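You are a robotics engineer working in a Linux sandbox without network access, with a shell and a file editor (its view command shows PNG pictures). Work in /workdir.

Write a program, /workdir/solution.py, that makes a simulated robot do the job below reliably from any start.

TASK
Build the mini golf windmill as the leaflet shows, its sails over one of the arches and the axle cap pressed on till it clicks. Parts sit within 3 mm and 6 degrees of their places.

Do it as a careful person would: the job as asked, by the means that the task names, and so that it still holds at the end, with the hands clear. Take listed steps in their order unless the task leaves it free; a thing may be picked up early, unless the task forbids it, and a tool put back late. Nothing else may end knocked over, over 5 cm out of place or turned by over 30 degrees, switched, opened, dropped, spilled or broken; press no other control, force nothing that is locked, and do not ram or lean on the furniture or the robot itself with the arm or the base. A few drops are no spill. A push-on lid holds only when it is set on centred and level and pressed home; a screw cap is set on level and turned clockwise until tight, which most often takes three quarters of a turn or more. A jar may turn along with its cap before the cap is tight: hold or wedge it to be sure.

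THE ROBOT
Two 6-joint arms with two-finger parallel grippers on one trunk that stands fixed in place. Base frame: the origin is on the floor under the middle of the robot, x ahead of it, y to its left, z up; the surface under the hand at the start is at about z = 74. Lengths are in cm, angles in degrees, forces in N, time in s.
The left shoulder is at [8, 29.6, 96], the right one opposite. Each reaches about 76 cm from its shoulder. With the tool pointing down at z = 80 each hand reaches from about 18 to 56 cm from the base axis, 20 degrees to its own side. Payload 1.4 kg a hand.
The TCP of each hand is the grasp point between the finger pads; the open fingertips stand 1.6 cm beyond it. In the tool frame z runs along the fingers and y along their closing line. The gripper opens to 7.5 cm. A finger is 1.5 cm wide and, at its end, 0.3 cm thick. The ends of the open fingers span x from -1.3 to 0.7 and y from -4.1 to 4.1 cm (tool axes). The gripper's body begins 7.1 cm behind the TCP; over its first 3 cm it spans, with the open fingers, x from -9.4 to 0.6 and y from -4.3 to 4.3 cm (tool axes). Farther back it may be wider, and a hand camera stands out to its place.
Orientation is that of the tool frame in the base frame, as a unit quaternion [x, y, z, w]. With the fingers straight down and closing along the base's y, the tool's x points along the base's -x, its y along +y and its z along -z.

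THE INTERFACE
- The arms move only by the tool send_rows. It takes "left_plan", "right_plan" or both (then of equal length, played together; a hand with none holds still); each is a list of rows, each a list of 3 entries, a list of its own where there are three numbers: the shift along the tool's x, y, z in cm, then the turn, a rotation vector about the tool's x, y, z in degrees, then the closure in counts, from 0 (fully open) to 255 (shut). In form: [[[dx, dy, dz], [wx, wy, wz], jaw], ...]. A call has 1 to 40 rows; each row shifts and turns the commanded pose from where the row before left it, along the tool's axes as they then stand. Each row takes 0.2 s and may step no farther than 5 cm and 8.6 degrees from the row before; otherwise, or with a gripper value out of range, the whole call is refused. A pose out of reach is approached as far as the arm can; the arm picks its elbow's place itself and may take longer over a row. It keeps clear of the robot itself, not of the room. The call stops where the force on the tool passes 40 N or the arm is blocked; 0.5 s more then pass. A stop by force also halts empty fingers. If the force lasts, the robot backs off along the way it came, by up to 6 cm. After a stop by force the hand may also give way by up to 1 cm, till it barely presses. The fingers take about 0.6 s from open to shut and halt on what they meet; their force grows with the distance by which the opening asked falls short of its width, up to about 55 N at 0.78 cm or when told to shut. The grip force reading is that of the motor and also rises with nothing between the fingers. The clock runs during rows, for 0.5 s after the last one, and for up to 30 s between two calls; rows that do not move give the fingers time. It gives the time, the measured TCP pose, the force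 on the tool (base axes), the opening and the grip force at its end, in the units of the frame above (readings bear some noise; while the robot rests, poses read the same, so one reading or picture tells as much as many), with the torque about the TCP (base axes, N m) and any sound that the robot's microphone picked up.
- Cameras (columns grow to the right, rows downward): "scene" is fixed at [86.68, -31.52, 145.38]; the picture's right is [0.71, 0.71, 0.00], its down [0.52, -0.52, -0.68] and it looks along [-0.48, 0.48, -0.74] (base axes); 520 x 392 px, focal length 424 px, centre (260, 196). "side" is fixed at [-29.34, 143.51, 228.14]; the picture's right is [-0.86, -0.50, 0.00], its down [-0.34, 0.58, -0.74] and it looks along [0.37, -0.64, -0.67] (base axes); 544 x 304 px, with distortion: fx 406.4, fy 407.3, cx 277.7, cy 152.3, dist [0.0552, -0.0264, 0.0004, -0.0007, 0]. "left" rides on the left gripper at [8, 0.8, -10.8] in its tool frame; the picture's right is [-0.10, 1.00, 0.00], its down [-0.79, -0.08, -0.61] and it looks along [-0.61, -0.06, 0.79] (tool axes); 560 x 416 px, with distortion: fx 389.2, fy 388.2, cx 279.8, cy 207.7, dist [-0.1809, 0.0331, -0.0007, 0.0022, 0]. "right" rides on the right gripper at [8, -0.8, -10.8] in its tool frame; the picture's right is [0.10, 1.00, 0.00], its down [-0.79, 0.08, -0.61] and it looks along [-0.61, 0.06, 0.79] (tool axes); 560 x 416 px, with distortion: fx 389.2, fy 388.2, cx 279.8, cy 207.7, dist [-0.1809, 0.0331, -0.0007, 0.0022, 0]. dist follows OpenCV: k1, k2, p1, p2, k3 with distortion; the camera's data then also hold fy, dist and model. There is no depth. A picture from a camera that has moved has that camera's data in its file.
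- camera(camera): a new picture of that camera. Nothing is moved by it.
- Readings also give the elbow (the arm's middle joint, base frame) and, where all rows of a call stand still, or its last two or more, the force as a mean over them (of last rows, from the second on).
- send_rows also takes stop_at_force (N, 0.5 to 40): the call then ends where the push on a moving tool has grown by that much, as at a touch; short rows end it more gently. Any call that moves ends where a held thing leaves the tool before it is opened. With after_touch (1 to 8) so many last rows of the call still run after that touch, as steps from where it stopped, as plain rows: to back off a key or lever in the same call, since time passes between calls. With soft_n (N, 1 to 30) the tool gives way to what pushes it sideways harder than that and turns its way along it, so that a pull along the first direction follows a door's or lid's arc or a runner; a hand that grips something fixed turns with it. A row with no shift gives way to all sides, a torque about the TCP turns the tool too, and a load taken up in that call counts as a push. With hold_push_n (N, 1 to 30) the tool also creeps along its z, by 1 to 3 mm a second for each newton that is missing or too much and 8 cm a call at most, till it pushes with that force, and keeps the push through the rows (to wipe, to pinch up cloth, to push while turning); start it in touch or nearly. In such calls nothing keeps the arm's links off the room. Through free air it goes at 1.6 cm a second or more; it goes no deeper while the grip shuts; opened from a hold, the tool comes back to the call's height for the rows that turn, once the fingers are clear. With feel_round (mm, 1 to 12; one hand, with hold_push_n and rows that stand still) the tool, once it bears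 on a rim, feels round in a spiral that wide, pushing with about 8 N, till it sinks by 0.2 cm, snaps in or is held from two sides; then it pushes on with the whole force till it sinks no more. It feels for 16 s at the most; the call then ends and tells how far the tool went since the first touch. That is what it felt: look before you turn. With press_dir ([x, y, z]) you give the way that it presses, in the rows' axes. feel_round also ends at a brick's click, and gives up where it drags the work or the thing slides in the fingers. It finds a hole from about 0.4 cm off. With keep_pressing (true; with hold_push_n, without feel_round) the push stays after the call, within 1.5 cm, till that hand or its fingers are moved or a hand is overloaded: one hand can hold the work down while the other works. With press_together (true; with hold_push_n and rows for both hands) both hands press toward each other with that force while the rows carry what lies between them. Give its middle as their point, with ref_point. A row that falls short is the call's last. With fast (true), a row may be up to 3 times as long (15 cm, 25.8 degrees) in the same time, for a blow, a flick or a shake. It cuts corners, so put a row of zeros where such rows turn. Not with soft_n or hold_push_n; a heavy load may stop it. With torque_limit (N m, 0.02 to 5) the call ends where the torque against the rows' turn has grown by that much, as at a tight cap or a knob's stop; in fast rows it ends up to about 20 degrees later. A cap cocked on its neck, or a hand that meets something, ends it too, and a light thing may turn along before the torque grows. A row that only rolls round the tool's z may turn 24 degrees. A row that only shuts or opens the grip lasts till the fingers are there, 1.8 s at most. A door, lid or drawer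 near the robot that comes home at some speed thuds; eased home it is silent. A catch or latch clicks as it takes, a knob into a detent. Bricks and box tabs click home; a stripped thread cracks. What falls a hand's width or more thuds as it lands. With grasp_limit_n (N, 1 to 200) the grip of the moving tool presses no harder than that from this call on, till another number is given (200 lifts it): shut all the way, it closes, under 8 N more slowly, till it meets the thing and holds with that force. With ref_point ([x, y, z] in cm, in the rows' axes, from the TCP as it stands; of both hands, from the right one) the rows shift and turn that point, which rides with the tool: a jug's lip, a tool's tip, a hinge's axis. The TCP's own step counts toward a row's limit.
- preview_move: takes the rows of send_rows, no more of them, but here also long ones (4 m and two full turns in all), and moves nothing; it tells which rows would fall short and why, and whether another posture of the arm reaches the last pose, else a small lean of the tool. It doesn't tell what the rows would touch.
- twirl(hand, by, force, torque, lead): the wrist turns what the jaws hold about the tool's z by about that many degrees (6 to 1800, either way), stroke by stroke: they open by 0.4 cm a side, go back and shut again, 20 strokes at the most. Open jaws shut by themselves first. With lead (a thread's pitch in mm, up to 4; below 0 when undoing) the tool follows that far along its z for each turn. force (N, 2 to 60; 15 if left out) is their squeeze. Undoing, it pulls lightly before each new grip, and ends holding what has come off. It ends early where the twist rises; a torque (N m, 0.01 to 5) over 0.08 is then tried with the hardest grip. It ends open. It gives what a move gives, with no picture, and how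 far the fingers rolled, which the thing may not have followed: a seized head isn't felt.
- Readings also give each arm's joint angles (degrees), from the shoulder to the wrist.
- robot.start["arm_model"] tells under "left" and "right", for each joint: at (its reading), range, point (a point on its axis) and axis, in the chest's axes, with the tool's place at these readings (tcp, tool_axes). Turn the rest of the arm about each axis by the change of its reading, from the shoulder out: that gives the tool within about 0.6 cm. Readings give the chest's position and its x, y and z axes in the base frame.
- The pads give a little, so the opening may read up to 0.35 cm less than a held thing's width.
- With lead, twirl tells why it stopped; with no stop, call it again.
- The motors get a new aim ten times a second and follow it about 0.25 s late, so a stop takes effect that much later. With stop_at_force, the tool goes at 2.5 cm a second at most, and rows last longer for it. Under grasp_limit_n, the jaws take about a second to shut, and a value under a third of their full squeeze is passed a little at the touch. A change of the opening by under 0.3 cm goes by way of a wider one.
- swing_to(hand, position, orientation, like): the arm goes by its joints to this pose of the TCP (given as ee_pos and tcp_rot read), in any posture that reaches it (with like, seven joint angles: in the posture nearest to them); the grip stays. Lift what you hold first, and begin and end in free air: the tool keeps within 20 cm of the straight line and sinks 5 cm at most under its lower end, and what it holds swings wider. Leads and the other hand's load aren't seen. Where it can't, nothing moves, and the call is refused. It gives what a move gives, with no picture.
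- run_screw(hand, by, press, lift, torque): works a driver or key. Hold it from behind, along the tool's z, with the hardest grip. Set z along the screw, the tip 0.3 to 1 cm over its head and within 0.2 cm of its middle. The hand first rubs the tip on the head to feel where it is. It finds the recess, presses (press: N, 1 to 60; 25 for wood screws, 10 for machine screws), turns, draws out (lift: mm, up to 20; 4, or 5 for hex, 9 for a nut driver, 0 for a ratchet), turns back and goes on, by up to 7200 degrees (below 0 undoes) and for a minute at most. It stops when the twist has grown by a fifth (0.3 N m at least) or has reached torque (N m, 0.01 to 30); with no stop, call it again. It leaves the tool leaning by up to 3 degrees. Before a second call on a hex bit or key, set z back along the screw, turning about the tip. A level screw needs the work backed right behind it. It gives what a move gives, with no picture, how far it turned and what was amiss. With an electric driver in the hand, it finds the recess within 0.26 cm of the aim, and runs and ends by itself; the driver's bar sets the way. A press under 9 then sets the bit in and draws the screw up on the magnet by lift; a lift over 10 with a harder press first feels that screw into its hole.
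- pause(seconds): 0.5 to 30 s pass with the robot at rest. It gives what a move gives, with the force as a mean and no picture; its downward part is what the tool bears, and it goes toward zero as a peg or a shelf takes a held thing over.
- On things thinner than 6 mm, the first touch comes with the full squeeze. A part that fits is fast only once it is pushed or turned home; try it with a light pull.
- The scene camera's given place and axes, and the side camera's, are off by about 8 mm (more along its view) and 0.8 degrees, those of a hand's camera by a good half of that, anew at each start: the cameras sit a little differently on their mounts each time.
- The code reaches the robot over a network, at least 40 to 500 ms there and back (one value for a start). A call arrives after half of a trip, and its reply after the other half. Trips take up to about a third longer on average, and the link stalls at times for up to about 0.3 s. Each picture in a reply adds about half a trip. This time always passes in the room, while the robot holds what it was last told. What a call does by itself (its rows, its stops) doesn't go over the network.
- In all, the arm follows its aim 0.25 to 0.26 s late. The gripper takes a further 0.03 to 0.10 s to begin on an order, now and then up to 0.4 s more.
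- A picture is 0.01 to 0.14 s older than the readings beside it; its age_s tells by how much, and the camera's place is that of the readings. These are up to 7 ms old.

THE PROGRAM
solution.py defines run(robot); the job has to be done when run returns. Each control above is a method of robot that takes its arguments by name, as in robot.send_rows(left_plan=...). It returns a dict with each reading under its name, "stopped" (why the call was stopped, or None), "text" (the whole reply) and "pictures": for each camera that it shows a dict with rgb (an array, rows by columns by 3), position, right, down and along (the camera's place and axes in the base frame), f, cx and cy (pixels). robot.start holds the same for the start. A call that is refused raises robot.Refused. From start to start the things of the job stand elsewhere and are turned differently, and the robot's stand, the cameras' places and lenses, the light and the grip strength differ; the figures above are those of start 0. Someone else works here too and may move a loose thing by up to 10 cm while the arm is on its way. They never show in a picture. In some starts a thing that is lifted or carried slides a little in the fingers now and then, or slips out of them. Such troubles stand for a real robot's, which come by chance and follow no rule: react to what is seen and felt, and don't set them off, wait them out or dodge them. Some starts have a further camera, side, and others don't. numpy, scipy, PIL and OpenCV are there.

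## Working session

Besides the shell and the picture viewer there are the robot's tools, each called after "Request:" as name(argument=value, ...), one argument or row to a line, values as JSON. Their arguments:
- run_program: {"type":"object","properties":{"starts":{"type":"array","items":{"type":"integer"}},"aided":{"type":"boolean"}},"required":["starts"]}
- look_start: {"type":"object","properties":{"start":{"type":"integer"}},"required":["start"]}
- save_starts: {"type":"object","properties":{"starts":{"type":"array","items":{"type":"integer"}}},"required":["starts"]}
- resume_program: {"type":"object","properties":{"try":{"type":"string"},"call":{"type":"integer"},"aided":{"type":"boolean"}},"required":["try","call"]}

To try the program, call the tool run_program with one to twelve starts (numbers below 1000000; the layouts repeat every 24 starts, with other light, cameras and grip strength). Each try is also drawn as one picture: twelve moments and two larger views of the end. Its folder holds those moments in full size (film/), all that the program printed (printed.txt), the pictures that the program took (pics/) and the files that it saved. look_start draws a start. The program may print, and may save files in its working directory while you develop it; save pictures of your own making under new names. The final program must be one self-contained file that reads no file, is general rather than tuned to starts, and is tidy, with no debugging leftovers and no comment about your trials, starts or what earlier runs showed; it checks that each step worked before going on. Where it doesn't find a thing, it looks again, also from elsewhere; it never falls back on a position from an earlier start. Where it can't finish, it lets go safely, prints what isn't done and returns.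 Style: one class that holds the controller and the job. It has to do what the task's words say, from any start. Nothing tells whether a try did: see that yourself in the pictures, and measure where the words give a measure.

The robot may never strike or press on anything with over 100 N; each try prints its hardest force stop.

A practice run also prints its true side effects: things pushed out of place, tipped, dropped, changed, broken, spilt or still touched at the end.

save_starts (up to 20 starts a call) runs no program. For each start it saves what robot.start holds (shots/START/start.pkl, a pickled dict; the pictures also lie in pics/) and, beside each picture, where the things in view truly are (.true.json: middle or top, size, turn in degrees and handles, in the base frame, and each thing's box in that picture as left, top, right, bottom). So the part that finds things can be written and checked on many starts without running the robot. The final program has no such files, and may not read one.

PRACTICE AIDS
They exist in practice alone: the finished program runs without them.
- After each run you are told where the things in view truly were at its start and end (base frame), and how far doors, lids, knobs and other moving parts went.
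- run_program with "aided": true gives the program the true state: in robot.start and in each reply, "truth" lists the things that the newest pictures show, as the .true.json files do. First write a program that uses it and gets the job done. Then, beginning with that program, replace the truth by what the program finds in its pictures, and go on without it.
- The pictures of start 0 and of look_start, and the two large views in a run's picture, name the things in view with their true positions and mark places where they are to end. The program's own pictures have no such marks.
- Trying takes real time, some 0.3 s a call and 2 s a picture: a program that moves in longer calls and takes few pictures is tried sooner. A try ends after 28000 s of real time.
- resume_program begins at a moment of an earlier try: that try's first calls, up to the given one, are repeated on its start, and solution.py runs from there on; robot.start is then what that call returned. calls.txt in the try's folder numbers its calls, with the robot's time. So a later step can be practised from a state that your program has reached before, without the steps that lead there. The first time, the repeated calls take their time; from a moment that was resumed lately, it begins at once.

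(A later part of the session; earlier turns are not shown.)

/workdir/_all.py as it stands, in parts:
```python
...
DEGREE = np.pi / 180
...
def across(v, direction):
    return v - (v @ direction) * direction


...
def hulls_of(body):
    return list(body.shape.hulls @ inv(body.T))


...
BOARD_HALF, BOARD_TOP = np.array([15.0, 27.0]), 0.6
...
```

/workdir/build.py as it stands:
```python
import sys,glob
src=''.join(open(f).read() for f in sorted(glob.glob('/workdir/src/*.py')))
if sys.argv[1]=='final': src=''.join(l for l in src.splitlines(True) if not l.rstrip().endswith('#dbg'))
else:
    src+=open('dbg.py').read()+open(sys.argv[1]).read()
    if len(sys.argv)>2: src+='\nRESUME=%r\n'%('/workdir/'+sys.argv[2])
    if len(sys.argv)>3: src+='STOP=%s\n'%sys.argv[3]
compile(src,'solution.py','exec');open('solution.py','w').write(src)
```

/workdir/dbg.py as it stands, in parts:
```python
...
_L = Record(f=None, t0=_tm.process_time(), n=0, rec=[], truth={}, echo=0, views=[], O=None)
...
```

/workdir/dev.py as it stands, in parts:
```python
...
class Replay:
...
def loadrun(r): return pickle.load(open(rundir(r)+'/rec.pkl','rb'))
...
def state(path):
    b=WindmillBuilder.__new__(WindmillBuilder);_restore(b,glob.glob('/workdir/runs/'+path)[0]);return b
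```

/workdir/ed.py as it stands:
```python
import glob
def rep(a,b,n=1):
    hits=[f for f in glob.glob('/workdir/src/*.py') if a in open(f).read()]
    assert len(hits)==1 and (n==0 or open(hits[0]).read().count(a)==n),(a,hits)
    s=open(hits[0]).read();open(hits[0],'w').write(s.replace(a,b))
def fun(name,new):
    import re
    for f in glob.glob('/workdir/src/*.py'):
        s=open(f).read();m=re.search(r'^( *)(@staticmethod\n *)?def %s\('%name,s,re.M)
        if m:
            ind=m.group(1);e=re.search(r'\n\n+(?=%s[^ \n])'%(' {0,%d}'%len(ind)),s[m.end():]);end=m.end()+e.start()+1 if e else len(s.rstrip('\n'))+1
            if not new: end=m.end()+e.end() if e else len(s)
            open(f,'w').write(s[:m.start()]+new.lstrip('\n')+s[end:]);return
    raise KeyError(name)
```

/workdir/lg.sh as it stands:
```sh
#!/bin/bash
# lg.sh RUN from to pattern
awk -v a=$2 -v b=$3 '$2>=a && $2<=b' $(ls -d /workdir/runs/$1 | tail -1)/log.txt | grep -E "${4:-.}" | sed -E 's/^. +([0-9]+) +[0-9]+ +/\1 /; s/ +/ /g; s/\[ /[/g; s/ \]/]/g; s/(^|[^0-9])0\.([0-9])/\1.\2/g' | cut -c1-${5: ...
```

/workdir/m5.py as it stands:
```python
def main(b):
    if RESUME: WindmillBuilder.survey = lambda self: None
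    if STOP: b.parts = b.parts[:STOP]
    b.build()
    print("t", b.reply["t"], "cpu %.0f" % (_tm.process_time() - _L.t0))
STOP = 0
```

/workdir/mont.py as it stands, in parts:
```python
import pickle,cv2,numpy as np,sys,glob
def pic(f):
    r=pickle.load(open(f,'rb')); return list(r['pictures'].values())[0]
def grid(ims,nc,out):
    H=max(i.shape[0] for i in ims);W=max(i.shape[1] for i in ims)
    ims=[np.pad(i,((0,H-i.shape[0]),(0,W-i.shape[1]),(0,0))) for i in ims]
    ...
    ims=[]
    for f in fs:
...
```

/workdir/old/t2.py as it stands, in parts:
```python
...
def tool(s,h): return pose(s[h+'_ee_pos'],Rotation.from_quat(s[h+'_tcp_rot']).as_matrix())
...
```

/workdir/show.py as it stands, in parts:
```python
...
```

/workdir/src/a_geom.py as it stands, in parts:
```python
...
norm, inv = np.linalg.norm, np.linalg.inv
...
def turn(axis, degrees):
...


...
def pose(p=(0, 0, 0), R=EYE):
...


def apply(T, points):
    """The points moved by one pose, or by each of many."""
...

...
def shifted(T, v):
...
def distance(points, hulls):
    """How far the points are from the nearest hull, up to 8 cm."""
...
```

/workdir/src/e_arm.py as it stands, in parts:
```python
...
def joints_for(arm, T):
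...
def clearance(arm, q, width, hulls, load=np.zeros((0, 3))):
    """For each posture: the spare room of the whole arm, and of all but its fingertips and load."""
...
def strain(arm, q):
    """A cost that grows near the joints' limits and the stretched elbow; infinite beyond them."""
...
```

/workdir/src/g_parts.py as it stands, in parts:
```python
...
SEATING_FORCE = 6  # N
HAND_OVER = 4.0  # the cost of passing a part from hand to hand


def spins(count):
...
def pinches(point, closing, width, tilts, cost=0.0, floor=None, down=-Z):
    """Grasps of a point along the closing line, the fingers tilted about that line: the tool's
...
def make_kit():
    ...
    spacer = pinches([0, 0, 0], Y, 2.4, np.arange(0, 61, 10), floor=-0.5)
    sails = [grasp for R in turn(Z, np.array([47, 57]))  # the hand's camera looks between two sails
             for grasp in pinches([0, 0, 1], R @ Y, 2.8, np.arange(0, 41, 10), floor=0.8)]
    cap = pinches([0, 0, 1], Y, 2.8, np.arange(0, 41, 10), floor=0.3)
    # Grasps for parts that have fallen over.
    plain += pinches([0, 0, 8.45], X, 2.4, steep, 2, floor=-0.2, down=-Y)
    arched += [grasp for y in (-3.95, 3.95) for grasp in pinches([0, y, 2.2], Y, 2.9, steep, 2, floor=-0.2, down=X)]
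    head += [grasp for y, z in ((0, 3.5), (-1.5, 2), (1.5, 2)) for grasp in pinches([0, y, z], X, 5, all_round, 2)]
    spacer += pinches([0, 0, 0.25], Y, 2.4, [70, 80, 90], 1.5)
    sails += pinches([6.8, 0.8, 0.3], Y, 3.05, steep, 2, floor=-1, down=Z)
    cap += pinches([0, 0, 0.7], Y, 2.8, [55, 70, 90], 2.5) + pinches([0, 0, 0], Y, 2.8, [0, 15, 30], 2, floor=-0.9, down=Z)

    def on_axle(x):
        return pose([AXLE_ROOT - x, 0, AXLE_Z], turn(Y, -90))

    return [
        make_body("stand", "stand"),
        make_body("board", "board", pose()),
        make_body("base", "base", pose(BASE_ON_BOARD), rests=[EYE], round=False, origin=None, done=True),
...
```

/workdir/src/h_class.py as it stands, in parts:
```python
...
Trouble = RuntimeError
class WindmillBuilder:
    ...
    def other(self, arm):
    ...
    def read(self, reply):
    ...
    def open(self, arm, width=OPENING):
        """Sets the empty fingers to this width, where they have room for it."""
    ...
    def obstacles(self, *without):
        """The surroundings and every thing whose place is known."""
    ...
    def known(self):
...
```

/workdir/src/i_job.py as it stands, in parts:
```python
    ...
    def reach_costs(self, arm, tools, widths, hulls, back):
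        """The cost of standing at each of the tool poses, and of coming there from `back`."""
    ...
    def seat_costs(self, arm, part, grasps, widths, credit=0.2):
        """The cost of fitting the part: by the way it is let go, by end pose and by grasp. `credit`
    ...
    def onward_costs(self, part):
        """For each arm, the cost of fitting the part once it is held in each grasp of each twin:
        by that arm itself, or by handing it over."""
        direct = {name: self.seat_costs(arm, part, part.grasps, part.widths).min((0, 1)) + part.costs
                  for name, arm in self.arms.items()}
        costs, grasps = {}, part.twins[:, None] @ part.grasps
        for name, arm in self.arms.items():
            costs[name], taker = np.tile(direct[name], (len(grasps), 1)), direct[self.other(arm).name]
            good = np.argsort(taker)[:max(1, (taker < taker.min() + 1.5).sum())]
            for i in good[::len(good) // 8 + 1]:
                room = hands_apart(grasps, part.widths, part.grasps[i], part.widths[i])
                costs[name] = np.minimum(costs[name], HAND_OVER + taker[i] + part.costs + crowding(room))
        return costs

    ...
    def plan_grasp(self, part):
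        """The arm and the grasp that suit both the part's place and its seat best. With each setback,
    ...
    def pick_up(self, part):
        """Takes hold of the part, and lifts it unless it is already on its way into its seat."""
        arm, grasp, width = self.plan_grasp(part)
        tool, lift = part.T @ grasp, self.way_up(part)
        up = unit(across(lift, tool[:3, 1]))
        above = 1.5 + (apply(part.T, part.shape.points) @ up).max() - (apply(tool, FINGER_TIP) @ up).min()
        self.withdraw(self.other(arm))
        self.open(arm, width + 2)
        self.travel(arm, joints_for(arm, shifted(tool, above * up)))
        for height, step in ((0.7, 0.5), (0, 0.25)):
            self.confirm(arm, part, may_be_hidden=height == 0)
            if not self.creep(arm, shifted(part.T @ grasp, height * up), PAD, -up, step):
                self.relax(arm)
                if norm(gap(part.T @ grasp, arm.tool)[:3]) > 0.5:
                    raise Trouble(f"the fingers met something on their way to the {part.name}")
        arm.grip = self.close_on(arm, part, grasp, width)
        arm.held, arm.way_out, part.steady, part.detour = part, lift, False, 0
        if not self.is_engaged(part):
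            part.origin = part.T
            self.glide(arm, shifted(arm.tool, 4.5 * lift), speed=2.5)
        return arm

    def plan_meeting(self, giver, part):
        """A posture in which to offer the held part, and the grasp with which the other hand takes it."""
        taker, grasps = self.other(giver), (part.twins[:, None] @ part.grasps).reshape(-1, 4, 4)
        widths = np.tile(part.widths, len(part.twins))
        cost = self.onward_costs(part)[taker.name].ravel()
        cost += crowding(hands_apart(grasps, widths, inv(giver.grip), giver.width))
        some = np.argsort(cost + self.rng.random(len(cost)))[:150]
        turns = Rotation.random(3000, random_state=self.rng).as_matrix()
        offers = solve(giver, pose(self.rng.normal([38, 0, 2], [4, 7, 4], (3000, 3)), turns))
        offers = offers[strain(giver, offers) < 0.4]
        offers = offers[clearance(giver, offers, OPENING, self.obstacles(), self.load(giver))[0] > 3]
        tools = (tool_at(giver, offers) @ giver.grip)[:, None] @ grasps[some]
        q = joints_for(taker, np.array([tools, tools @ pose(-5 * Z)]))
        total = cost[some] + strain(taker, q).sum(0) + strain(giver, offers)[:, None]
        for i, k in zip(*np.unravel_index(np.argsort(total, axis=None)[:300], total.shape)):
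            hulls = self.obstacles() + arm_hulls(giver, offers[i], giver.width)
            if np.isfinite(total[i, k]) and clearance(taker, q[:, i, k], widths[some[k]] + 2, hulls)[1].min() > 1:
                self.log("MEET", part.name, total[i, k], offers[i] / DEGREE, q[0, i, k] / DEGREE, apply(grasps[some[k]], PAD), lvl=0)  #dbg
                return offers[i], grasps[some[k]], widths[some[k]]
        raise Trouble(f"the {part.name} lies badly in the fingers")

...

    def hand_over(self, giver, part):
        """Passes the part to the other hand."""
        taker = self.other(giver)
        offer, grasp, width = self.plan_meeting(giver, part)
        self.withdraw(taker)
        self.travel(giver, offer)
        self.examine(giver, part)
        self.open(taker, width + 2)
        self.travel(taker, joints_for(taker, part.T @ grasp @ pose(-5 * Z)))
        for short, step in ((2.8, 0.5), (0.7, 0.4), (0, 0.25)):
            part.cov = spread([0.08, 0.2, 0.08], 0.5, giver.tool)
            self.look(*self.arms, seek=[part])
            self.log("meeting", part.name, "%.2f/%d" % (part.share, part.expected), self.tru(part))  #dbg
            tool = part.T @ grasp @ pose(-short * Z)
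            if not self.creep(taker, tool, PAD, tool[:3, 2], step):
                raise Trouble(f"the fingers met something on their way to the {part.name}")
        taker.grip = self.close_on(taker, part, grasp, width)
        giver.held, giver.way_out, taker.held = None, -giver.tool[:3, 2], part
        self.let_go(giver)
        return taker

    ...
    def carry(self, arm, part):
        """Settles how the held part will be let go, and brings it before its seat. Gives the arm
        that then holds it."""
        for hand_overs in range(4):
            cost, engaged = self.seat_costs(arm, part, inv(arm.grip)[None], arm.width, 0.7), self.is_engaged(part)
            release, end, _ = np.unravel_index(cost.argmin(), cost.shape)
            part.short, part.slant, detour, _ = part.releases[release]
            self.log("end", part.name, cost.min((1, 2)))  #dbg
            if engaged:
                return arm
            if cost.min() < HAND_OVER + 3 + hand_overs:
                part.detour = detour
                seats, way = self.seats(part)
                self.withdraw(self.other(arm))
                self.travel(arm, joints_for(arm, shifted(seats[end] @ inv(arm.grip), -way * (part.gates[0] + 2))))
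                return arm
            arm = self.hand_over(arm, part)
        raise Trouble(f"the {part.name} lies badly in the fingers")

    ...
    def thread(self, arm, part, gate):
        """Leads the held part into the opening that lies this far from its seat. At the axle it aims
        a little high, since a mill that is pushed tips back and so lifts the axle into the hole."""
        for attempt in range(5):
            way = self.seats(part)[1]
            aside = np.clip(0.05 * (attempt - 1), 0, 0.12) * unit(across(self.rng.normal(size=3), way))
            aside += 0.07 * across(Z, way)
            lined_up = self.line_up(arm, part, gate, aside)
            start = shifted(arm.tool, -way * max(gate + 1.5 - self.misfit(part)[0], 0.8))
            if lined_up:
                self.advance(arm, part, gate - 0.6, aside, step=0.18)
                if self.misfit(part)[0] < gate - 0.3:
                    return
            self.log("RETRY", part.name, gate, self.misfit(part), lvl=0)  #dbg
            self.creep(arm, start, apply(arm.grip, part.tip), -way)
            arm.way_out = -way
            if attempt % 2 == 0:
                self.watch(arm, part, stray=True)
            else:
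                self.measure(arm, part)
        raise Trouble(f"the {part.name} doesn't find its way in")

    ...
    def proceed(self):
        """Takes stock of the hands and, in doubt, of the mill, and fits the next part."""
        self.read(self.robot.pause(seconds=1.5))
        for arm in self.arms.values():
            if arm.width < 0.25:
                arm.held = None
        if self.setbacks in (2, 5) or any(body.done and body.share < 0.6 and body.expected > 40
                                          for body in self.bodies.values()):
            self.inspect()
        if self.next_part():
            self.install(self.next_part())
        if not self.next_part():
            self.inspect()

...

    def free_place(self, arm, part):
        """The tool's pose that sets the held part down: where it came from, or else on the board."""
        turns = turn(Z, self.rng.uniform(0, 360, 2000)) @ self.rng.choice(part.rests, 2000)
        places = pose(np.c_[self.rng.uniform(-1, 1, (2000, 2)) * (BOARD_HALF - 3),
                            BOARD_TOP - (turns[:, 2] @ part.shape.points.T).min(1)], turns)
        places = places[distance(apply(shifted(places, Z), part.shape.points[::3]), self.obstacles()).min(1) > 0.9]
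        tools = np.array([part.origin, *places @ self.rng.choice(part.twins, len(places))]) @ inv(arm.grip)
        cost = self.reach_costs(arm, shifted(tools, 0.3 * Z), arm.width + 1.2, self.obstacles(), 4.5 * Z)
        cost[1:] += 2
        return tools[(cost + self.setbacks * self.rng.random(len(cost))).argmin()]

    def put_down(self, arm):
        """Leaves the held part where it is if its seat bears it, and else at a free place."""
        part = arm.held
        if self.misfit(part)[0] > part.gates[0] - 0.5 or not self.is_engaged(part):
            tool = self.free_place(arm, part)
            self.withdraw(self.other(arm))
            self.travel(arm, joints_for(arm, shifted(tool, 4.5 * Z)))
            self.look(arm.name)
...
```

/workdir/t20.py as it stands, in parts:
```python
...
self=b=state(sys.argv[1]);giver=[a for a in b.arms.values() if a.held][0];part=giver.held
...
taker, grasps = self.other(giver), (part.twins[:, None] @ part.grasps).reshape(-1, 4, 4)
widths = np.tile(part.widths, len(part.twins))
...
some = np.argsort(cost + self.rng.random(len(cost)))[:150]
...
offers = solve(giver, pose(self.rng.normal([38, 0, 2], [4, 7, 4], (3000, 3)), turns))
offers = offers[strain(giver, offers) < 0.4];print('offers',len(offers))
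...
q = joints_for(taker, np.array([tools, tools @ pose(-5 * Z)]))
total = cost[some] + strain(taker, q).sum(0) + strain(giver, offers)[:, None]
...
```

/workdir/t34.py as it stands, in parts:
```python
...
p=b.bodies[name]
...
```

```bash
cd /workdir && ./lg.sh 038_start141 0 300 'measure|sits|squeeze|STRAI|SOUND|TROUBLE|RETRY|BARRED|observer|inspect' 130; ./lg.sh 038_start141 20 40 'creep' 60
```

```text
6 measure sails .88/364 .98/82 [-5.08 -.29 -.15 -0. -.08 .92] slid [-.02 -.04 -.09 -.09 -.59 .49] on [6.71 -.18 19.5] 
12 observer left [-.17 .96 .21] side [-.01 1. -.04]
15 measure sails .89/345 .96/75 [-4.96 .2 .15 -0. .24 .12] slid [-.02 -0. -0. -0. -0. -.01] on [6.73 -.22 19.47] 
23 measure sails .89/386 .97/75 [-3.82 .12 .06 0. -.02 -.13] slid [.03 .03 -.03 -.02 -.04 .06] on [6.73 -.22 19.48] 
30 measure sails .86/398 .98/73 [-3.28 -.04 .09 0. -.08 -.14] slid [-.02 -.01 .01 -.03 -.12 -.03] on [6.74 -.23 19.48] 
39 measure sails .87/412 .86/67 [-3.16 .22 -.25 .04 -2.97 -1.19] slid [.02 -.03 -.05 .17 -.03 .07] on [7.39 -.3 19.59] 
39 RETRY sails 3.0 [3.13 .52 3.2]
48 observer left [.17 .98 .14] side [.01 .84 -.55]
51 measure sails .87/427 1.00/85 [-4.29 -.41 .06 0. -.96 .56] slid [-.04 .02 .16 -.33 .04 -.17] on [6.75 -.17 19.5] 
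57 measure sails .87/426 1.00/88 [-3.84 .09 0. .01 -.54 .84] slid [.02 .06 -.1 -.02 .05 -.05] on [6.75 -.18 19.49] 
65 measure sails .88/425 1.00/88 [-3.28 .01 .13 0. -.4 -.15] slid [-.01 -.03 .02 .04 -0. .03] on [6.75 -.21 19.48] 
73 measure sails .88/404 1.00/83 [-2.4 .05 .06 -0. .07 -.36] slid [0. -.01 0. -0. -.07 -.01] on [6.75 -.22 19.48] 
78 measure sails .88/380 .98/83 [-1.85 .03 -.02 -.01 .45 -.27] slid [0. -.01 -.01 .01 -.07 .04] on [6.75 -.22 19.47] 
98 sits sails .94/319 [.05 .06 .46] skew -.5 
125 observer left [-.15 .97 .2] side [-0. 1. -.02]
128 measure cap .98/45 .93/69 [-3.18 -.16 -.36 -0. .93 -.41] slid [-.01 -.04 -.03 .07 -.18 .18] on [6.71 -.21 19.5] 
136 measure cap .97/46 .97/74 [-1.84 .15 .04 0. -.31 .08] slid [.02 0. -.05 .32 -.14 .17] on [6.73 -.21 19.49] 
146 measure cap .97/46 .99/71 [-1.16 .04 .1 0. -.68 -.87] slid [-.03 -.01 .02 .42 -.45 .27] on [6.74 -.22 19.49] 
154 measure cap .97/46 1.00/64 [-.36 -.05 -.01 0. -.47 -.8] slid [-.02 -.01 .02 .15 -.42 .07] on [6.72 -.2 19.49] 
169 squeeze 3 [-2.3 -.8 -1.4] [-1.4 .9 -1.4] [-1.16 -.26 21.75] [9.86 2.26 21.5]
170 squeeze 6 [-1.5 .1 1.6] [3.3 .1 -.3] [-1.15 -.25 21.74] [9.77 2.24 21.5]
171 squeeze 9 [-5.2 -2.9 -1.9] [7.1 .1 1.] [-1.11 -.28 21.76] [9.72 2.25 21.47]
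172 squeeze 12 [-4.9 -.5 1.9] [3.6 .4 -.4] [-1.1 -.33 21.75] [9.67 2.23 21.44]
173 squeeze 15 [-8. -2.4 -.8] [6.6 1.6 -.6] [-1.04 -.38 21.73] [9.62 2.18 21.44]
174 squeeze 18 [-7.9 -4.1 -.1] [5.6 3.1 .1] [-1.03 -.38 21.71] [9.58 2.16 21.44]
175 squeeze 21 [-8.5 -2.7 1.1] [7.1 2.4 1.2] [-1.03 -.34 21.69] [9.49 2.09 21.48]
176 squeeze 24 [-9.3 -5. -2.4] [9.3 2. 1.1] [-1.05 -.35 21.7] [9.36 2.03 21.47]
177 SOUND heard: snap
177 squeeze 27 [-10.1 -4.1 .1] [13.9 2. 2.8] [-1. -.44 21.73] [9.27 2. 21.4]
178 squeeze 0 [-2.3 .4 -1.1] [-1.3 1.8 -1.1] [-1.12 -.42 21.67] [9.67 2.13 21.61]
179 squeeze 0 [1. 1.2 .6] [.2 1.6 -.1] [-1.16 -.38 21.67] [9.7 2.21 21.59]
185 sits cap 1.00/35 [.21 .03 .05] skew -.9 
200 inspect base .96/295 [.01 -.03 -.02 .2 -.05 -.23]
200 inspect first plain wall .98/70 [.12 .13 -.06 .64 .11 1.38]
200 inspect second plain wall .91/82 [.03 -.36 .04 -2.08 -1.8 -4.23]
200 inspect first arched wall .00/11 [.02 .11 .02 .05 -.01 .88]
200 inspect second arched wall .89/117 [.02 -0. -0. -.29 .13 .29]
200 inspect deck .99/279 [-0. .05 .02 .04 .07 .43]
200 inspect tube .94/56 [-0. .03 -.02 -.32 -.43 -.42]
200 inspect head .97/87 [.01 .05 .01 -.71 -.29 -.18]
200 inspect spacer .00/14 [.02 -.03 -.02 .14 .43 -.18]
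200 inspect sails .92/636 [-.01 -.01 .02 .62 .29 .23]
200 inspect cap .97/106 [-.01 -.01 .03 .2 .31 -.04]
20 creep [.02 -.06 -.05 -.03 .08 .33] lag [.15 .2 .08 .27 -.
23 creep [.57 -.17 0. -0. .02 .13] lag [.14 .19 .07 .34 -.14
24 creep [.42 -.13 -.04 -.18 -.01 .17] lag [.15 .13 .02 .17 
25 creep [.22 -.06 -.05 -.33 .13 .35] lag [.08 .13 -.01 0. .
26 creep [.12 .01 -.03 -.22 .04 .17] lag [.12 .16 -.03 .08 -
27 creep [.01 .03 -.02 -.23 .02 .17] lag [.08 .2 -.04 .04 -.
30 creep [.88 .01 -.03 -0. .08 .14] lag [.08 .19 -.03 .04 -.
31 creep [.77 .03 .15 .14 .07 .12] lag [.19 .22 .14 .16 -.1 
32 creep [.54 .05 .16 .15 -.12 .29] lag [.14 .27 .24 .28 -.3
33 creep [.4 .03 .08 .04 -.14 .23] lag [.18 .28 .25 .3 -.46 
34 creep [.2 .03 .1 .08 -.17 .14] lag [.15 .31 .32 .4 -.51 .
35 creep [.11 .01 .05 .01 -.18 .23] lag [.24 .31 .32 .41 -.5
36 creep [-.12 -.1 -.07 -.04 -.04 .07] lag [.11 .22 .23 .4 -
39 creep [-2.15 -.15 -0. .08 -.21 -.15] lag [.1 .2 .21 .4 -.
40 creep [-1.72 -.05 .12 .13 -.3 .03] lag [-.08 -.29 .13 .01
```

```bash
cd /workdir && python3 - <<'E'
from ed import *
rep("aside += 0.07 * across(Z, way)","aside += 0.13 * across(Z, way)")
E
cat t34.py; ls runs/035_start132/ | grep trouble; ./lg.sh 035_start132 640 2000 'plan|gripped|TROUBLE|FOUND|end sp|MEET|measure' 150 | head -30; cat > t41.py <<'E'
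exec(open('dev.py').read())
_L.echo=1
b=state(sys.argv[1]);p=b.bodies[sys.argv[2]];b.setbacks=1
print(p.T)
try: a,g,w=b.plan_grasp(p);print(a.name,(p.T@g)[:3,:3])
except Trouble as e: print(e)
E
python3 t41.py 035_start132/state_trouble_581.pkl spacer
```

```text
import os;os.environ['OMP_NUM_THREADS']=os.environ['OPENBLAS_NUM_THREADS']='1'
exec(open('dev.py').read())
run,st,name,hi=sys.argv[1:5]
R=loadrun(run);b=state(run+'/state_trouble_%s.pkl'%st);_L.echo=1
for a in b.arms.values(): a.held=None
p=b.bodies[name]
views=[getview(R,v[0])[0] for v in R[1] if int(st)<v[0]<=int(hi)];print(len(views))
b.look_around=lambda s:views[:3];b.scan=lambda lean:views[3:]
t=time.time();b.search(p);print('%.0fs'%(time.time()-t));b.plan_grasp(p)
state_trouble_566.pkl
state_trouble_581.pkl
state_trouble_606.pkl
state_trouble_619.pkl
state_trouble_650.pkl
state_trouble_668.pkl
state_trouble_674.pkl
state_trouble_680.pkl
649 gripped 2.2 11.7 [.05 .09 -.07 .31 .58 -.15]
650 end spacer [inf]
650 TROUBLE the spacer lies badly in the fingers
668 measure spacer .90/50 .00/0 [-6.35 11.01 -15.13 .04 -.04 -53.44] slid [.05 -.03 -.18 .64 .77 .88] on [6.85 .15 19.53] 
668 end spacer [inf]
668 TROUBLE the spacer lies badly in the fingers
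674 measure spacer .94/54 .00/0 [-6.31 10.95 -15.17 .04 .03 -53.73] slid [-.04 0. .07 .16 .1 .17] on [6.85 .15 19.53] 
674 end spacer [inf]
674 TROUBLE the spacer lies badly in the fingers
680 measure spacer .98/51 .00/0 [-6.34 10.98 -15.15 .03 -.09 -53.83] slid [.02 .01 -.03 .13 -.1 .05] on [6.85 .15 19.53] 
680 end spacer [inf]
680 TROUBLE the spacer lies badly in the fingers
[[ 0.83  0.02  0.55 -3.17]
 [ 0.55  0.04 -0.83 10.52]
 [-0.04  1.    0.02  1.7 ]
 [ 0.    0.    0.    1.  ]]
plan spacer left inf = inf + inf best 0.90 0.45 [0.   0.   0.29] [ 0.  0. -1.]
plan spacer right inf = inf + inf best inf 0.43 [0.   0.   0.29] [ 0.  0. -1.]
no hand can take the spacer to its place
```

```bash
cd /workdir && python3 - <<'E'
from ed import *
rep("spacer += pinches([0, 0, 0.25], Y, 2.4, [70, 80, 90], 1.5)","spacer += pinches([0, 0, 0.6], Y, 2.4, [60, 70, 80, 90], 1.5)")
rep("cap += pinches([0, 0, 0.7], Y, 2.8, [55, 70, 90], 2.5)","cap += pinches([0, 0, 1.05], Y, 2.8, [50, 60, 70, 80, 90], 1.5)")
E
cat > t42.py <<'E'
exec(open('dev.py').read())
for r in ('035_start132','035_start120','035_start135','035_start141','035_start130'):
  for st,n in (('head_done','spacer'),('sails_done','cap')):
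    try: b=state(r+'/state_%s.pkl'%st)
    except Exception: continue
    p=b.bodies[n];t=np.degrees(np.arccos(-p.grasps[:,2,2])).round()
    for a in b.arms.values():
        c=b.seat_costs(a,p,p.grasps,p.widths).min((0,1))
        print(r[-3:],n,a.name[0],' '.join('%d%s:%.1f'%(x,'+' if g[2,0]<0 else '-',y) for x,g,y in zip(t,p.grasps,c) if x>=40 and y<99))
E
python3 t42.py;python3 t41.py 035_start132/state_trouble_581.pkl spacer
```

```text
132 spacer l 40-:0.3 50-:0.5 60-:0.6
132 spacer r 40-:0.3 40+:0.6 50-:0.5 50+:0.6 60+:0.6 60-:0.5 60+:0.6 70+:0.7 80+:1.0 90+:1.6
120 spacer l 40-:0.3 40+:0.8 50-:0.5 50+:0.9 60+:1.0 60-:0.5 60+:0.9 70+:1.2
120 spacer r 40-:0.3 40+:0.4 50-:0.4 50+:0.4 60+:0.4 60-:0.5 60+:0.3 70+:0.4 80+:0.6 90+:1.4
120 cap l 40-:0.1 40+:0.7 50-:0.2 50+:0.6 60+:0.8 70+:1.0
120 cap r 40-:0.1 40+:0.2 50-:0.2 50+:0.3 60+:0.3 70+:0.3 80+:0.3 90+:0.7
135 spacer l 40-:0.3 40+:0.5 50-:0.4 50+:0.6 60+:0.5 60-:0.5 60+:0.5 70+:0.6 80+:1.0 90+:1.6
135 spacer r 40-:0.3 50-:0.5 60-:0.6
135 cap l 40-:0.0 40+:0.2 50-:0.1 50+:0.3 60-:1.1 60+:0.3 70+:0.4 80+:0.6 90+:0.8
135 cap r 40-:0.0 50-:0.2
141 spacer l 40-:0.3 40+:0.5 50-:0.5 50+:0.6 60+:0.6 60-:0.5 60+:0.5 70+:0.6 80+:0.9 90+:1.8
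141 spacer r 40-:0.3 50-:0.5 60-:0.6
141 cap l 40-:0.0 40+:0.3 50-:0.2 50+:0.4 60-:1.3 60+:0.5 70+:0.5 80+:0.6 90+:1.1
141 cap r 40-:0.1 40+:2.4 50-:0.2 60-:0.9
130 spacer l 40-:0.3 40+:0.7 50-:0.5 50+:0.7 60+:0.7 60-:0.5 60+:0.6 70+:0.8 80+:1.3 90+:2.1
130 spacer r 40-:0.3 40+:0.8 50-:0.5 50+:0.9 60+:0.8 60-:0.5 60+:0.8 70+:0.9 80+:1.7
130 cap l 40-:0.1 40+:0.5 50-:0.2 50+:0.5 60+:0.5 70+:0.6 80+:0.9 90+:1.3
130 cap r 40-:0.1 40+:0.7 50-:0.2 50+:0.8 60+:0.8 70+:0.8 80+:1.2
[[ 0.83  0.02  0.55 -3.17]
 [ 0.55  0.04 -0.83 10.52]
 [-0.04  1.    0.02  1.7 ]
 [ 0.    0.    0.    1.  ]]
plan spacer left inf = inf + inf best 0.89 0.45 [0.   0.   0.29] [ 0.  0. -1.]
plan spacer right inf = inf + inf best inf 0.43 [0.   0.   0.29] [ 0.  0. -1.]
no hand can take the spacer to its place
```

```bash
cd /workdir && python3 - <<'E'
from ed import *
rep('''HAND_OVER = 4.0  # the cost of passing a part from hand to hand
''','''HAND_OVER = 4.0  # the cost of passing a part from hand to hand
NEW_GRASP = 10.0  # the cost of laying it down and taking it anew
''')
rep('''            costs[name], taker = np.tile(direct[name], (len(grasps), 1)), direct[self.other(arm).name]
''','''            costs[name] = np.tile(np.minimum(direct[name], NEW_GRASP + part.costs), (len(grasps), 1))
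            taker = direct[self.other(arm).name]
''')
rep('''        by that arm itself, or by handing it over."""''','''        by that arm itself, by handing it over, or by taking it anew."""''')
rep('''            part.origin = part.T
''','''            part.origin = part.T if part.origin is None else part.origin
''')
rep('''        """A posture in which to offer the held part, and the grasp with which the other hand takes it."""''','''        """A posture in which to offer the held part, and the grasp with which the other hand takes it.
        None if there are none."""''')
rep('''                return offers[i], grasps[some[k]], widths[some[k]]
        raise Trouble(f"the {part.name} lies badly in the fingers")''','''                return offers[i], grasps[some[k]], widths[some[k]]
        return None''')
rep('''    def hand_over(self, giver, part):''','''    def hand_over(self, giver, part, offer, grasp, width):''')
rep('''        offer, grasp, width = self.plan_meeting(giver, part)
''','')
rep('''            arm = self.hand_over(arm, part)
        raise Trouble(f"the {part.name} lies badly in the fingers")''','''            if not (meeting := self.plan_meeting(arm, part) or self.plan_meeting(arm, part)):
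                break
            arm = self.hand_over(arm, part, *meeting)
        self.put_down(arm)
        raise Trouble(f"the {part.name} lay badly in the fingers")''')
fun('free_place','''
    def free_place(self, arm, part):
        """The tool's pose that sets the held part down: where it came from, or else on the board.
        The squat spacer and cap may be let go leaning, since they then fall upright."""
        headings, spin = turn(Z, self.rng.uniform(0, 360, (2, 4000)))
        leans = self.rng.uniform(0, 40, 4000) * (part.kind in ("spacer", "cap"))
        rests = self.rng.integers(len(part.rests), size=4000) * (leans == 0)
        turns = headings @ turn(X, leans) @ spin @ np.array(part.rests)[rests]
        places = pose(np.c_[self.rng.uniform(-1, 1, (4000, 2)) * (BOARD_HALF - 3),
                            BOARD_TOP - (turns[:, 2] @ part.shape.points.T).min(1)], turns)
        room = distance(apply(shifted(places, Z), part.shape.points[::7]), self.obstacles(self.board)[1:] +
                        list(hulls_of(self.board)[1:])).min(1)
        free = room > 0.9
        tools = np.array([part.origin, *places[free] @ self.rng.choice(part.twins, free.sum())]) @ inv(arm.grip)
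        cost = self.reach_costs(arm, shifted(tools, 0.3 * Z), arm.width + 1.2, self.obstacles(), 4.5 * Z)
        cost[1:] += (1 + leans / 40 + 0.5 * rests + 0.5 * (4 - room).clip(0))[free]
        return tools[(cost + 0.3 * self.setbacks * self.rng.random(len(cost))).argmin()]
''')
E
sed -n '/^def turn/,/^def axes/p;/^def distance/,/^def scree/p' src/a_geom.py; python3 t41.py 035_start132/state_trouble_581.pkl spacer
cat > t43.py <<'E'
exec(open('dev.py').read())
_L.echo=1
b=state(sys.argv[1]);p=b.bodies[sys.argv[2]];b.setbacks=1
a,g,w=b.plan_grasp(p);a.held=p;a.grip=inv(g);a.width=w
t=time.time();print(b.plan_meeting(a,p),time.time()-t);t=time.time()
T=b.free_place(a,p);print(T,T@a.grip,time.time()-t)
E
python3 t43.py 035_start132/state_trouble_581.pkl spacer
```

```text
def turn(axis, degrees):
    return rot(np.multiply.outer(np.radians(degrees), axis))


def axes_of(x, y, z):
def distance(points, hulls):
    """How far the points are from the nearest hull, up to 8 cm."""
    flat = np.c_[points.reshape(-1, 3), np.ones(points.size // 3)].T.copy()
    least = np.full(flat.shape[1], 8.0)
    for planes in hulls:
        near = np.flatnonzero((planes[:6] @ flat).max(0) < least)
        least[near] = np.minimum(least[near], (planes @ flat[:, near]).max(0))
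    return least.reshape(points.shape[:-1])


def screened(points, eye, hulls):
[[ 0.83  0.02  0.55 -3.17]
 [ 0.55  0.04 -0.83 10.52]
 [-0.04  1.    0.02  1.7 ]
 [ 0.    0.    0.    1.  ]]
plan spacer left 12.86 = 0.89 + 11.89 best 0.89 0.45 [0.  0.  0.6] [-0.94  0.   -0.34]
plan spacer right inf = inf + 10.00 best inf 0.43 [0.   0.   0.29] [ 0.  0. -1.]
left [[-0.52  0.83  0.17]
 [ 0.77  0.55 -0.32]
 [-0.36 -0.04 -0.93]]
plan spacer left 12.86 = 0.89 + 11.89 best 0.89 0.45 [0.  0.  0.6] [-0.94  0.   -0.34]
plan spacer right inf = inf + 10.00 best inf 0.43 [0.   0.   0.29] [ 0.  0. -1.]
MEET spacer 10.933301911016702 [-32.84 -14.9  138.54 -10.54  28.73  45.  ] [ 34.87   2.57 112.55  10.33 -26.71  26.03] [0.   0.   0.39]
(array([-0.57, -0.26,  2.42, -0.18,  0.5 ,  0.79]), array([[-0.98,  0.  ,  0.17, -0.23],
       [ 0.  ,  1.  , -0.  ,  0.  ],
       [-0.17,  0.  , -0.98,  1.11],
       [ 0.  ,  0.  ,  0.  ,  1.  ]]), np.float64(2.4)) 1.3001072406768799
[[  0.76   0.32   0.56  11.5 ]
 [  0.31  -0.94   0.12 -16.  ]
 [  0.57   0.08  -0.82   3.1 ]
 [  0.     0.     0.     1.  ]] [[  0.32  -0.79  -0.52  11.53]
 [ -0.94  -0.22  -0.25 -16.09]
 [  0.08   0.57  -0.82   1.94]
 [  0.     0.     0.     1.  ]] 0.07253527641296387
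```

```bash
cd /workdir && python3 - <<'E'
from ed import *
rep('''        room = distance(apply(shifted(places, Z), part.shape.points[::7]), self.obstacles(self.board)[1:] +
                        list(hulls_of(self.board)[1:])).min(1)
        free = room > 0.9
''','''        things = [h for body in self.known() if body not in (part, self.board) for h in hulls_of(body)]
        room = distance(apply(places, part.shape.points[::7]), things + list(hulls_of(self.board)[1:])).min(1)
        free = room > 1
''')
rep('''            if np.isfinite(total[i, k]) and clearance''','''            if total[i, k] < NEW_GRASP and clearance''')
E
python3 t43.py 035_start132/state_trouble_581.pkl spacer | tail -9; python3 build.py m5.py runs/035_start132/state_trouble_566.pkl
```

```text
plan spacer right inf = inf + 10.00 best inf 0.43 [0.   0.   0.29] [ 0.  0. -1.]
None 1.3144066333770752
[[ -0.03   1.     0.01 -16.87]
 [ -0.35  -0.    -0.94   8.79]
 [ -0.93  -0.04   0.35  -0.11]
 [  0.     0.     0.     1.  ]] [[  1.     0.     0.04 -16.84]
 [ -0.     1.     0.01   8.13]
 [ -0.04  -0.01   1.     0.85]
 [  0.     0.     0.     1.  ]] 0.06485915184020996
```

Request:
resume_program(
  try="035_start132",
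  call=566,
)

```text
start 132: the program ran to its end; ended at 1070 s after 343 calls; force stops 0; side effects: none; picture: runs/039_start132/film.png
truly, at the start (base frame, cm): plain mill wall middle [42.0, 32.0, 80.0], turned 0.0 degrees; arched mill wall middle [23.5, 29.0, 78.7], turned -90.0 degrees; plain mill wall middle [42.0, 26.0, 80.0], turned 0.0 degrees; arched mill wall middle [29.5, 29.0, 78.7], turned -90.0 degrees; mill deck middle [43.0, -10.5, 76.0], turned -90.0 degrees; tower tube middle [23.3, 17.8, 79.1], turned 51.0 degrees; mill head middle [24.2, 10.5, 78.9], turned -90.0 degrees; cork spacer middle [17.2, 17.1, 74.8], turned 174.0 degrees; sail cross middle [27.5, -10.0, 75.5], turned -90.0 degrees; yellow axle cap middle [20.2, 5.0, 75.2], turned 109.0 degrees; windmill work board middle [34.0, 9.0, 75.5], turned -90.0 degrees; windmill base middle [40.5, 9.0, 75.5], turned -90.0 degrees; red t-shirt middle [30.2, -33.0, 76.2], its own corners (two of the hem, then the upper outer ends) [[25.1, -35.3, 74.3], [30.6, -32.4, 74.2], [33.4, -39.2, 74.1], [25.8, -21.5, 74.1]], the middle of its top edge [34.7, -29.5, 74.2], 22% lying open; windmill leaflet middle [63.9, 10.4, 87.3], turned -97.0 degrees; green long-sleeved shirt middle [33.1, 50.1, 76.6], its own corners (two of the hem, then the upper outer ends) [[28.5, 49.5, 74.3], [28.0, 53.9, 74.1], [35.6, 56.2, 75.6], [41.0, 46.5, 74.4]], the middle of its top edge [36.4, 59.9, 74.2], 17% lying open; folded t-shirt middle [56.1, -30.0, 77.1], turned -89.0 degrees
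truly, at the end (base frame, cm): plain mill wall middle [40.5, 12.8, 80.2], turned 0.0 degrees; arched mill wall middle [37.3, 9.1, 80.1], turned -90.0 degrees; plain mill wall middle [40.5, 5.2, 80.2], turned 0.0 degrees; arched mill wall middle [43.7, 9.0, 80.1], turned -90.0 degrees; mill deck middle [40.6, 9.1, 85.3], turned -90.0 degrees; tower tube middle [40.6, 9.1, 89.0], turned -9.0 degrees; mill head middle [38.2, 9.1, 95.3], turned -89.0 degrees; cork spacer middle [37.2, 9.1, 95.4], turned -89.0 degrees; sail cross middle [35.5, 9.0, 95.4], turned 91.0 degrees; yellow axle cap middle [33.7, 9.0, 95.5], turned 91.0 degrees; red t-shirt middle [30.2, -33.0, 76.2], its own corners (two of the hem, then the upper outer ends) [[25.1, -35.3, 74.3], [30.6, -32.4, 74.2], [33.4, -39.2, 74.1], [25.8, -21.5, 74.1]], the middle of its top edge [34.7, -29.5, 74.2], 22% lying open; green long-sleeved shirt middle [33.1, 50.1, 76.6], its own corners (two of the hem, then the upper outer ends) [[28.5, 49.5, 74.3], [28.0, 53.9, 74.1], [35.6, 56.2, 75.6], [41.0, 46.5, 74.4]], the middle of its top edge [36.4, 59.9, 74.2], 17% lying open; folded t-shirt middle [56.1, -30.0, 77.1], turned -89.0 degrees; folded t-shirt middle [56.0, -30.8, 75.0], turned -91.0 degrees; windmill work board middle [34.0, 9.0, 75.5], turned -90.0 degrees; windmill base middle [40.5, 9.0, 75.5], turned -90.0 degrees
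Setback: the left arm has no free way
FOUND spacer [-3.21 10.52  1.71] [-0.28  0.96  0.03] False 
MEET spacer 1.7170429497621986 [-34.09 -10.25 127.78  -0.43  34.95  41.48] [ 29.6   -6.28 126.96  -5.36 -31.06  39.69] [-0.   -0.    0.46]
SOUND heard: snap
SKEW -1.2
The windmill is built.
t 1069.5 cpu 28
```

```bash
cd /workdir && ./lg.sh 039_start132 0 30 'travel|PREV|TROUB|FOUND|send' 260 | head -20; python3 - <<'E'
from ed import *
fun('free_place','''
    def free_place(self, arm, part, count=30000):
        """The tool's pose that sets the held part down: where it came from, or else on the board.
        The squat spacer and cap may be let go leaning, since they then fall upright."""
        headings, spin = turn(Z, self.rng.uniform(0, 360, (2, count)))
        leans = self.rng.uniform(0, 42, count) * (part.kind in ("spacer", "cap"))
        rests = self.rng.integers(len(part.rests), size=count)
        turns = headings @ turn(X, leans) @ spin @ np.array(part.rests)[rests]
        places = pose(np.c_[self.rng.uniform(-1, 1, (count, 2)) * (BOARD_HALF - 3),
                            BOARD_TOP - (turns[:, 2] @ part.shape.points.T).min(1)], turns)
        places = np.concatenate([[part.origin], places @ self.rng.choice(part.twins, count)])
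        tools, cost = places @ inv(arm.grip), np.r_[0, 1 + leans / 40 + 3 * (rests > 0)]
        some = np.isfinite(strain(arm, joints_for(arm, tools))) & (tools[:, 2, 2] < 0.2)
        places, tools, cost = places[some], tools[some], cost[some]
        things = [h for body in self.known() if body not in (part, self.board) for h in hulls_of(body)]
        room = distance(apply(places, part.shape.points[::7]), things + list(hulls_of(self.board)[1:])).min(1)
        cost += np.where(cost > 0, np.where(room > 1, 0.5 * (4 - room).clip(0), np.inf), 0)
        cost += self.reach_costs(arm, shifted(tools, 0.3 * Z), arm.width + 1.2, self.obstacles(), 4.5 * Z)
        self.log("place", cost.min(), np.isfinite(cost).sum())  #dbg
        if not np.isfinite(cost).any():
            raise Trouble(f"there is no place for the {part.name}")
        return tools[(cost + 0.3 * self.setbacks * self.rng.random(len(cost))).argmin()]
''')
E
python3 t43.py 035_start132/state_trouble_581.pkl spacer | tail -9
```

```text
2 TROUBLE the left arm has no free way
4 send left 2 lag [.05 -.03 .02 .01 -.01 -.07] F [.4 .1 -.5] w 7.5 None
5 travel left 1.8 2 22 [-38.48 -9.42 99.79 78.03 3.55 -102.86] [-9.49 -.48 30.91]
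6 send left 22 lag [-.15 .14 -.59 1.03 .52 -1.02] F [-1.3 1.7 -1.6] w 7.5 None
9 travel left 1.8 1 17 [-63.77 -34.89 130.72 64.49 -18.96 -39.72] [-18.02 7.18 23.23]
10 send left 17 lag [.11 -.11 .07 -.58 -.56 1.05] F [1.1 -1. 1.3] w 7.5 None
13 travel left 1.8 1 17 [-28.88 -26.98 120.78 68.57 3.25 76.43] [-7.8 13.74 26.54]
14 send left 17 lag [.35 .26 -.36 .61 .81 1.22] F [-1.3 -.3 -1.3] w 7.5 None
16 FOUND spacer [-3.21 10.52 1.71] [-.28 .96 .03] False 
17 send left 2 lag [-.09 -0. -.06 .3 .21 .36] F [-.5 -.8 -2.2] w 4.5 None
18 travel left 1.8 1 12 [-14.42 2.61 150.71 3.39 21.27 36.07] [-3.54 11.14 6.03]
19 send left 12 lag [-.2 .01 .03 -1.18 .55 -.96] F [-.4 .3 2.5] w 4.5 None
22 send left 2 lag [.03 .12 .09 -1.14 .62 -.71] F [-1.3 .8 1.6] w 4.5 None
23 send left 2 lag [.1 .34 -.25 -.58 .65 -.2] F [-1.9 0. 1.5] w 4.5 None
24 send left 2 lag [.07 .34 -.21 -.55 .66 -.24] F [-3.1 -.9 .7] w 4.5 None
25 send left 2 lag [.21 .22 -.14 -.62 .73 -.21] F [-.9 -.8 .2] w 4.5 None
26 send left 2 lag [.3 .48 -.28 -.25 .88 -.28] F [.4 0. 1.3] w 4.5 None
27 send left 1 lag [.11 .42 .14 -.52 .7 -.2] F [-1.5 -.8 1.2] w 4.5 None
28 send left 1 lag [.06 .14 .16 -.62 .58 -.24] F [1.2 -.3 .9] w 4.5 None
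None 1.1779003143310547
place 2.733740116757556 57
[[  0.51   0.62   0.6   11.06]
 [  0.65  -0.73   0.22 -16.33]
 [  0.57   0.28  -0.77   3.07]
 [  0.     0.     0.     1.  ]] [[  0.62  -0.73  -0.27  11.29]
 [ -0.73  -0.43  -0.53 -16.56]
 [  0.28   0.53  -0.8    1.96]
 [  0.     0.     0.     1.  ]] 1.5442054271697998
```

```bash
cd /workdir && cat > t44.py <<'E'
exec(open('dev.py').read())
_L.echo=1
R=loadrun(sys.argv[1])[0];b=state(sys.argv[2]);b.robot=Replay(R);b.reply=R[0][2];b.setbacks=0
print([r[0] for r in R[:5]])
try: b.proceed()
except Exception: print(_tb.format_exc()[-900:])
a=b.arms['left'];print(a.tool[:3,3],a.q/DEGREE,b.bodies['spacer'].T[:3,3])
for o in b.bodies.values(): print(o.name,clearance(a,a.q[None],a.width,hulls_of(o))[0],end=' ')
E
python3 t44.py 039_start132 035_start132/state_trouble_566.pkl
```

```text
['start', 'pause', 'swing_to', 'pause', 'send_rows']
plan spacer left 0.48 = 0.03 + 0.45 best 0.03 0.45 [0.   0.   0.18] [-0.64  0.   -0.77]
plan spacer right 0.46 = 0.02 + 0.44 best 0.02 0.43 [0.   0.   0.18] [-0.64  0.   -0.77]
Traceback (most recent call last):
  File "/workdir/t44.py", line 5, in <module>
    try: b.proceed()
         ~~~~~~~~~^^
  File "/workdir/_all.py", line 2075, in proceed
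    self.install(self.next_part())
    ~~~~~~~~~~~~^^^^^^^^^^^^^^^^^^
  File "/workdir/_all.py", line 2049, in install
    if not self.insert(self.holder(part) or self.pick_up(part), part) and part.kind == "arched wall":
                                            ~~~~~~~~~~~~^^^^^^
  File "/workdir/_all.py", line 1670, in pick_up
    self.withdraw(self.other(arm))
    ~~~~~~~~~~~~~^^^^^^^^^^^^^^^^^
  File "/workdir/_all.py", line 1493, in withdraw
    self.travel(arm, arm.home)
    ~~~~~~~~~~~^^^^^^^^^^^^^^^
  File "/workdir/_all.py", line 1217, in travel
    raise Trouble(f"the {arm.name} arm has no free way")
RuntimeError: the left arm has no free way

[-5.11  3.59 19.08] [-61.31 -15.44 143.54  16.17 -50.75 -28.78] [-4.3   3.59 18.83]
stand [3.1] board [3.1] base [3.1] first plain wall [3.1] second plain wall [3.1] first arched wall [3.1] second arched wall [3.1] deck [3.1] tube [3.1] head [3.1] spacer [-0.73] sails [3.1] cap [3.1] 
```

```bash
cd /workdir && python3 - <<'E'
from ed import *
rep('''            if arm.width < 0.25:
                arm.held = None
''','''            if arm.held and arm.width < 0.25:
                arm.held.lost, arm.held = True, None
''')
E
python3 build.py m5.py
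```

```text
(no output)
```

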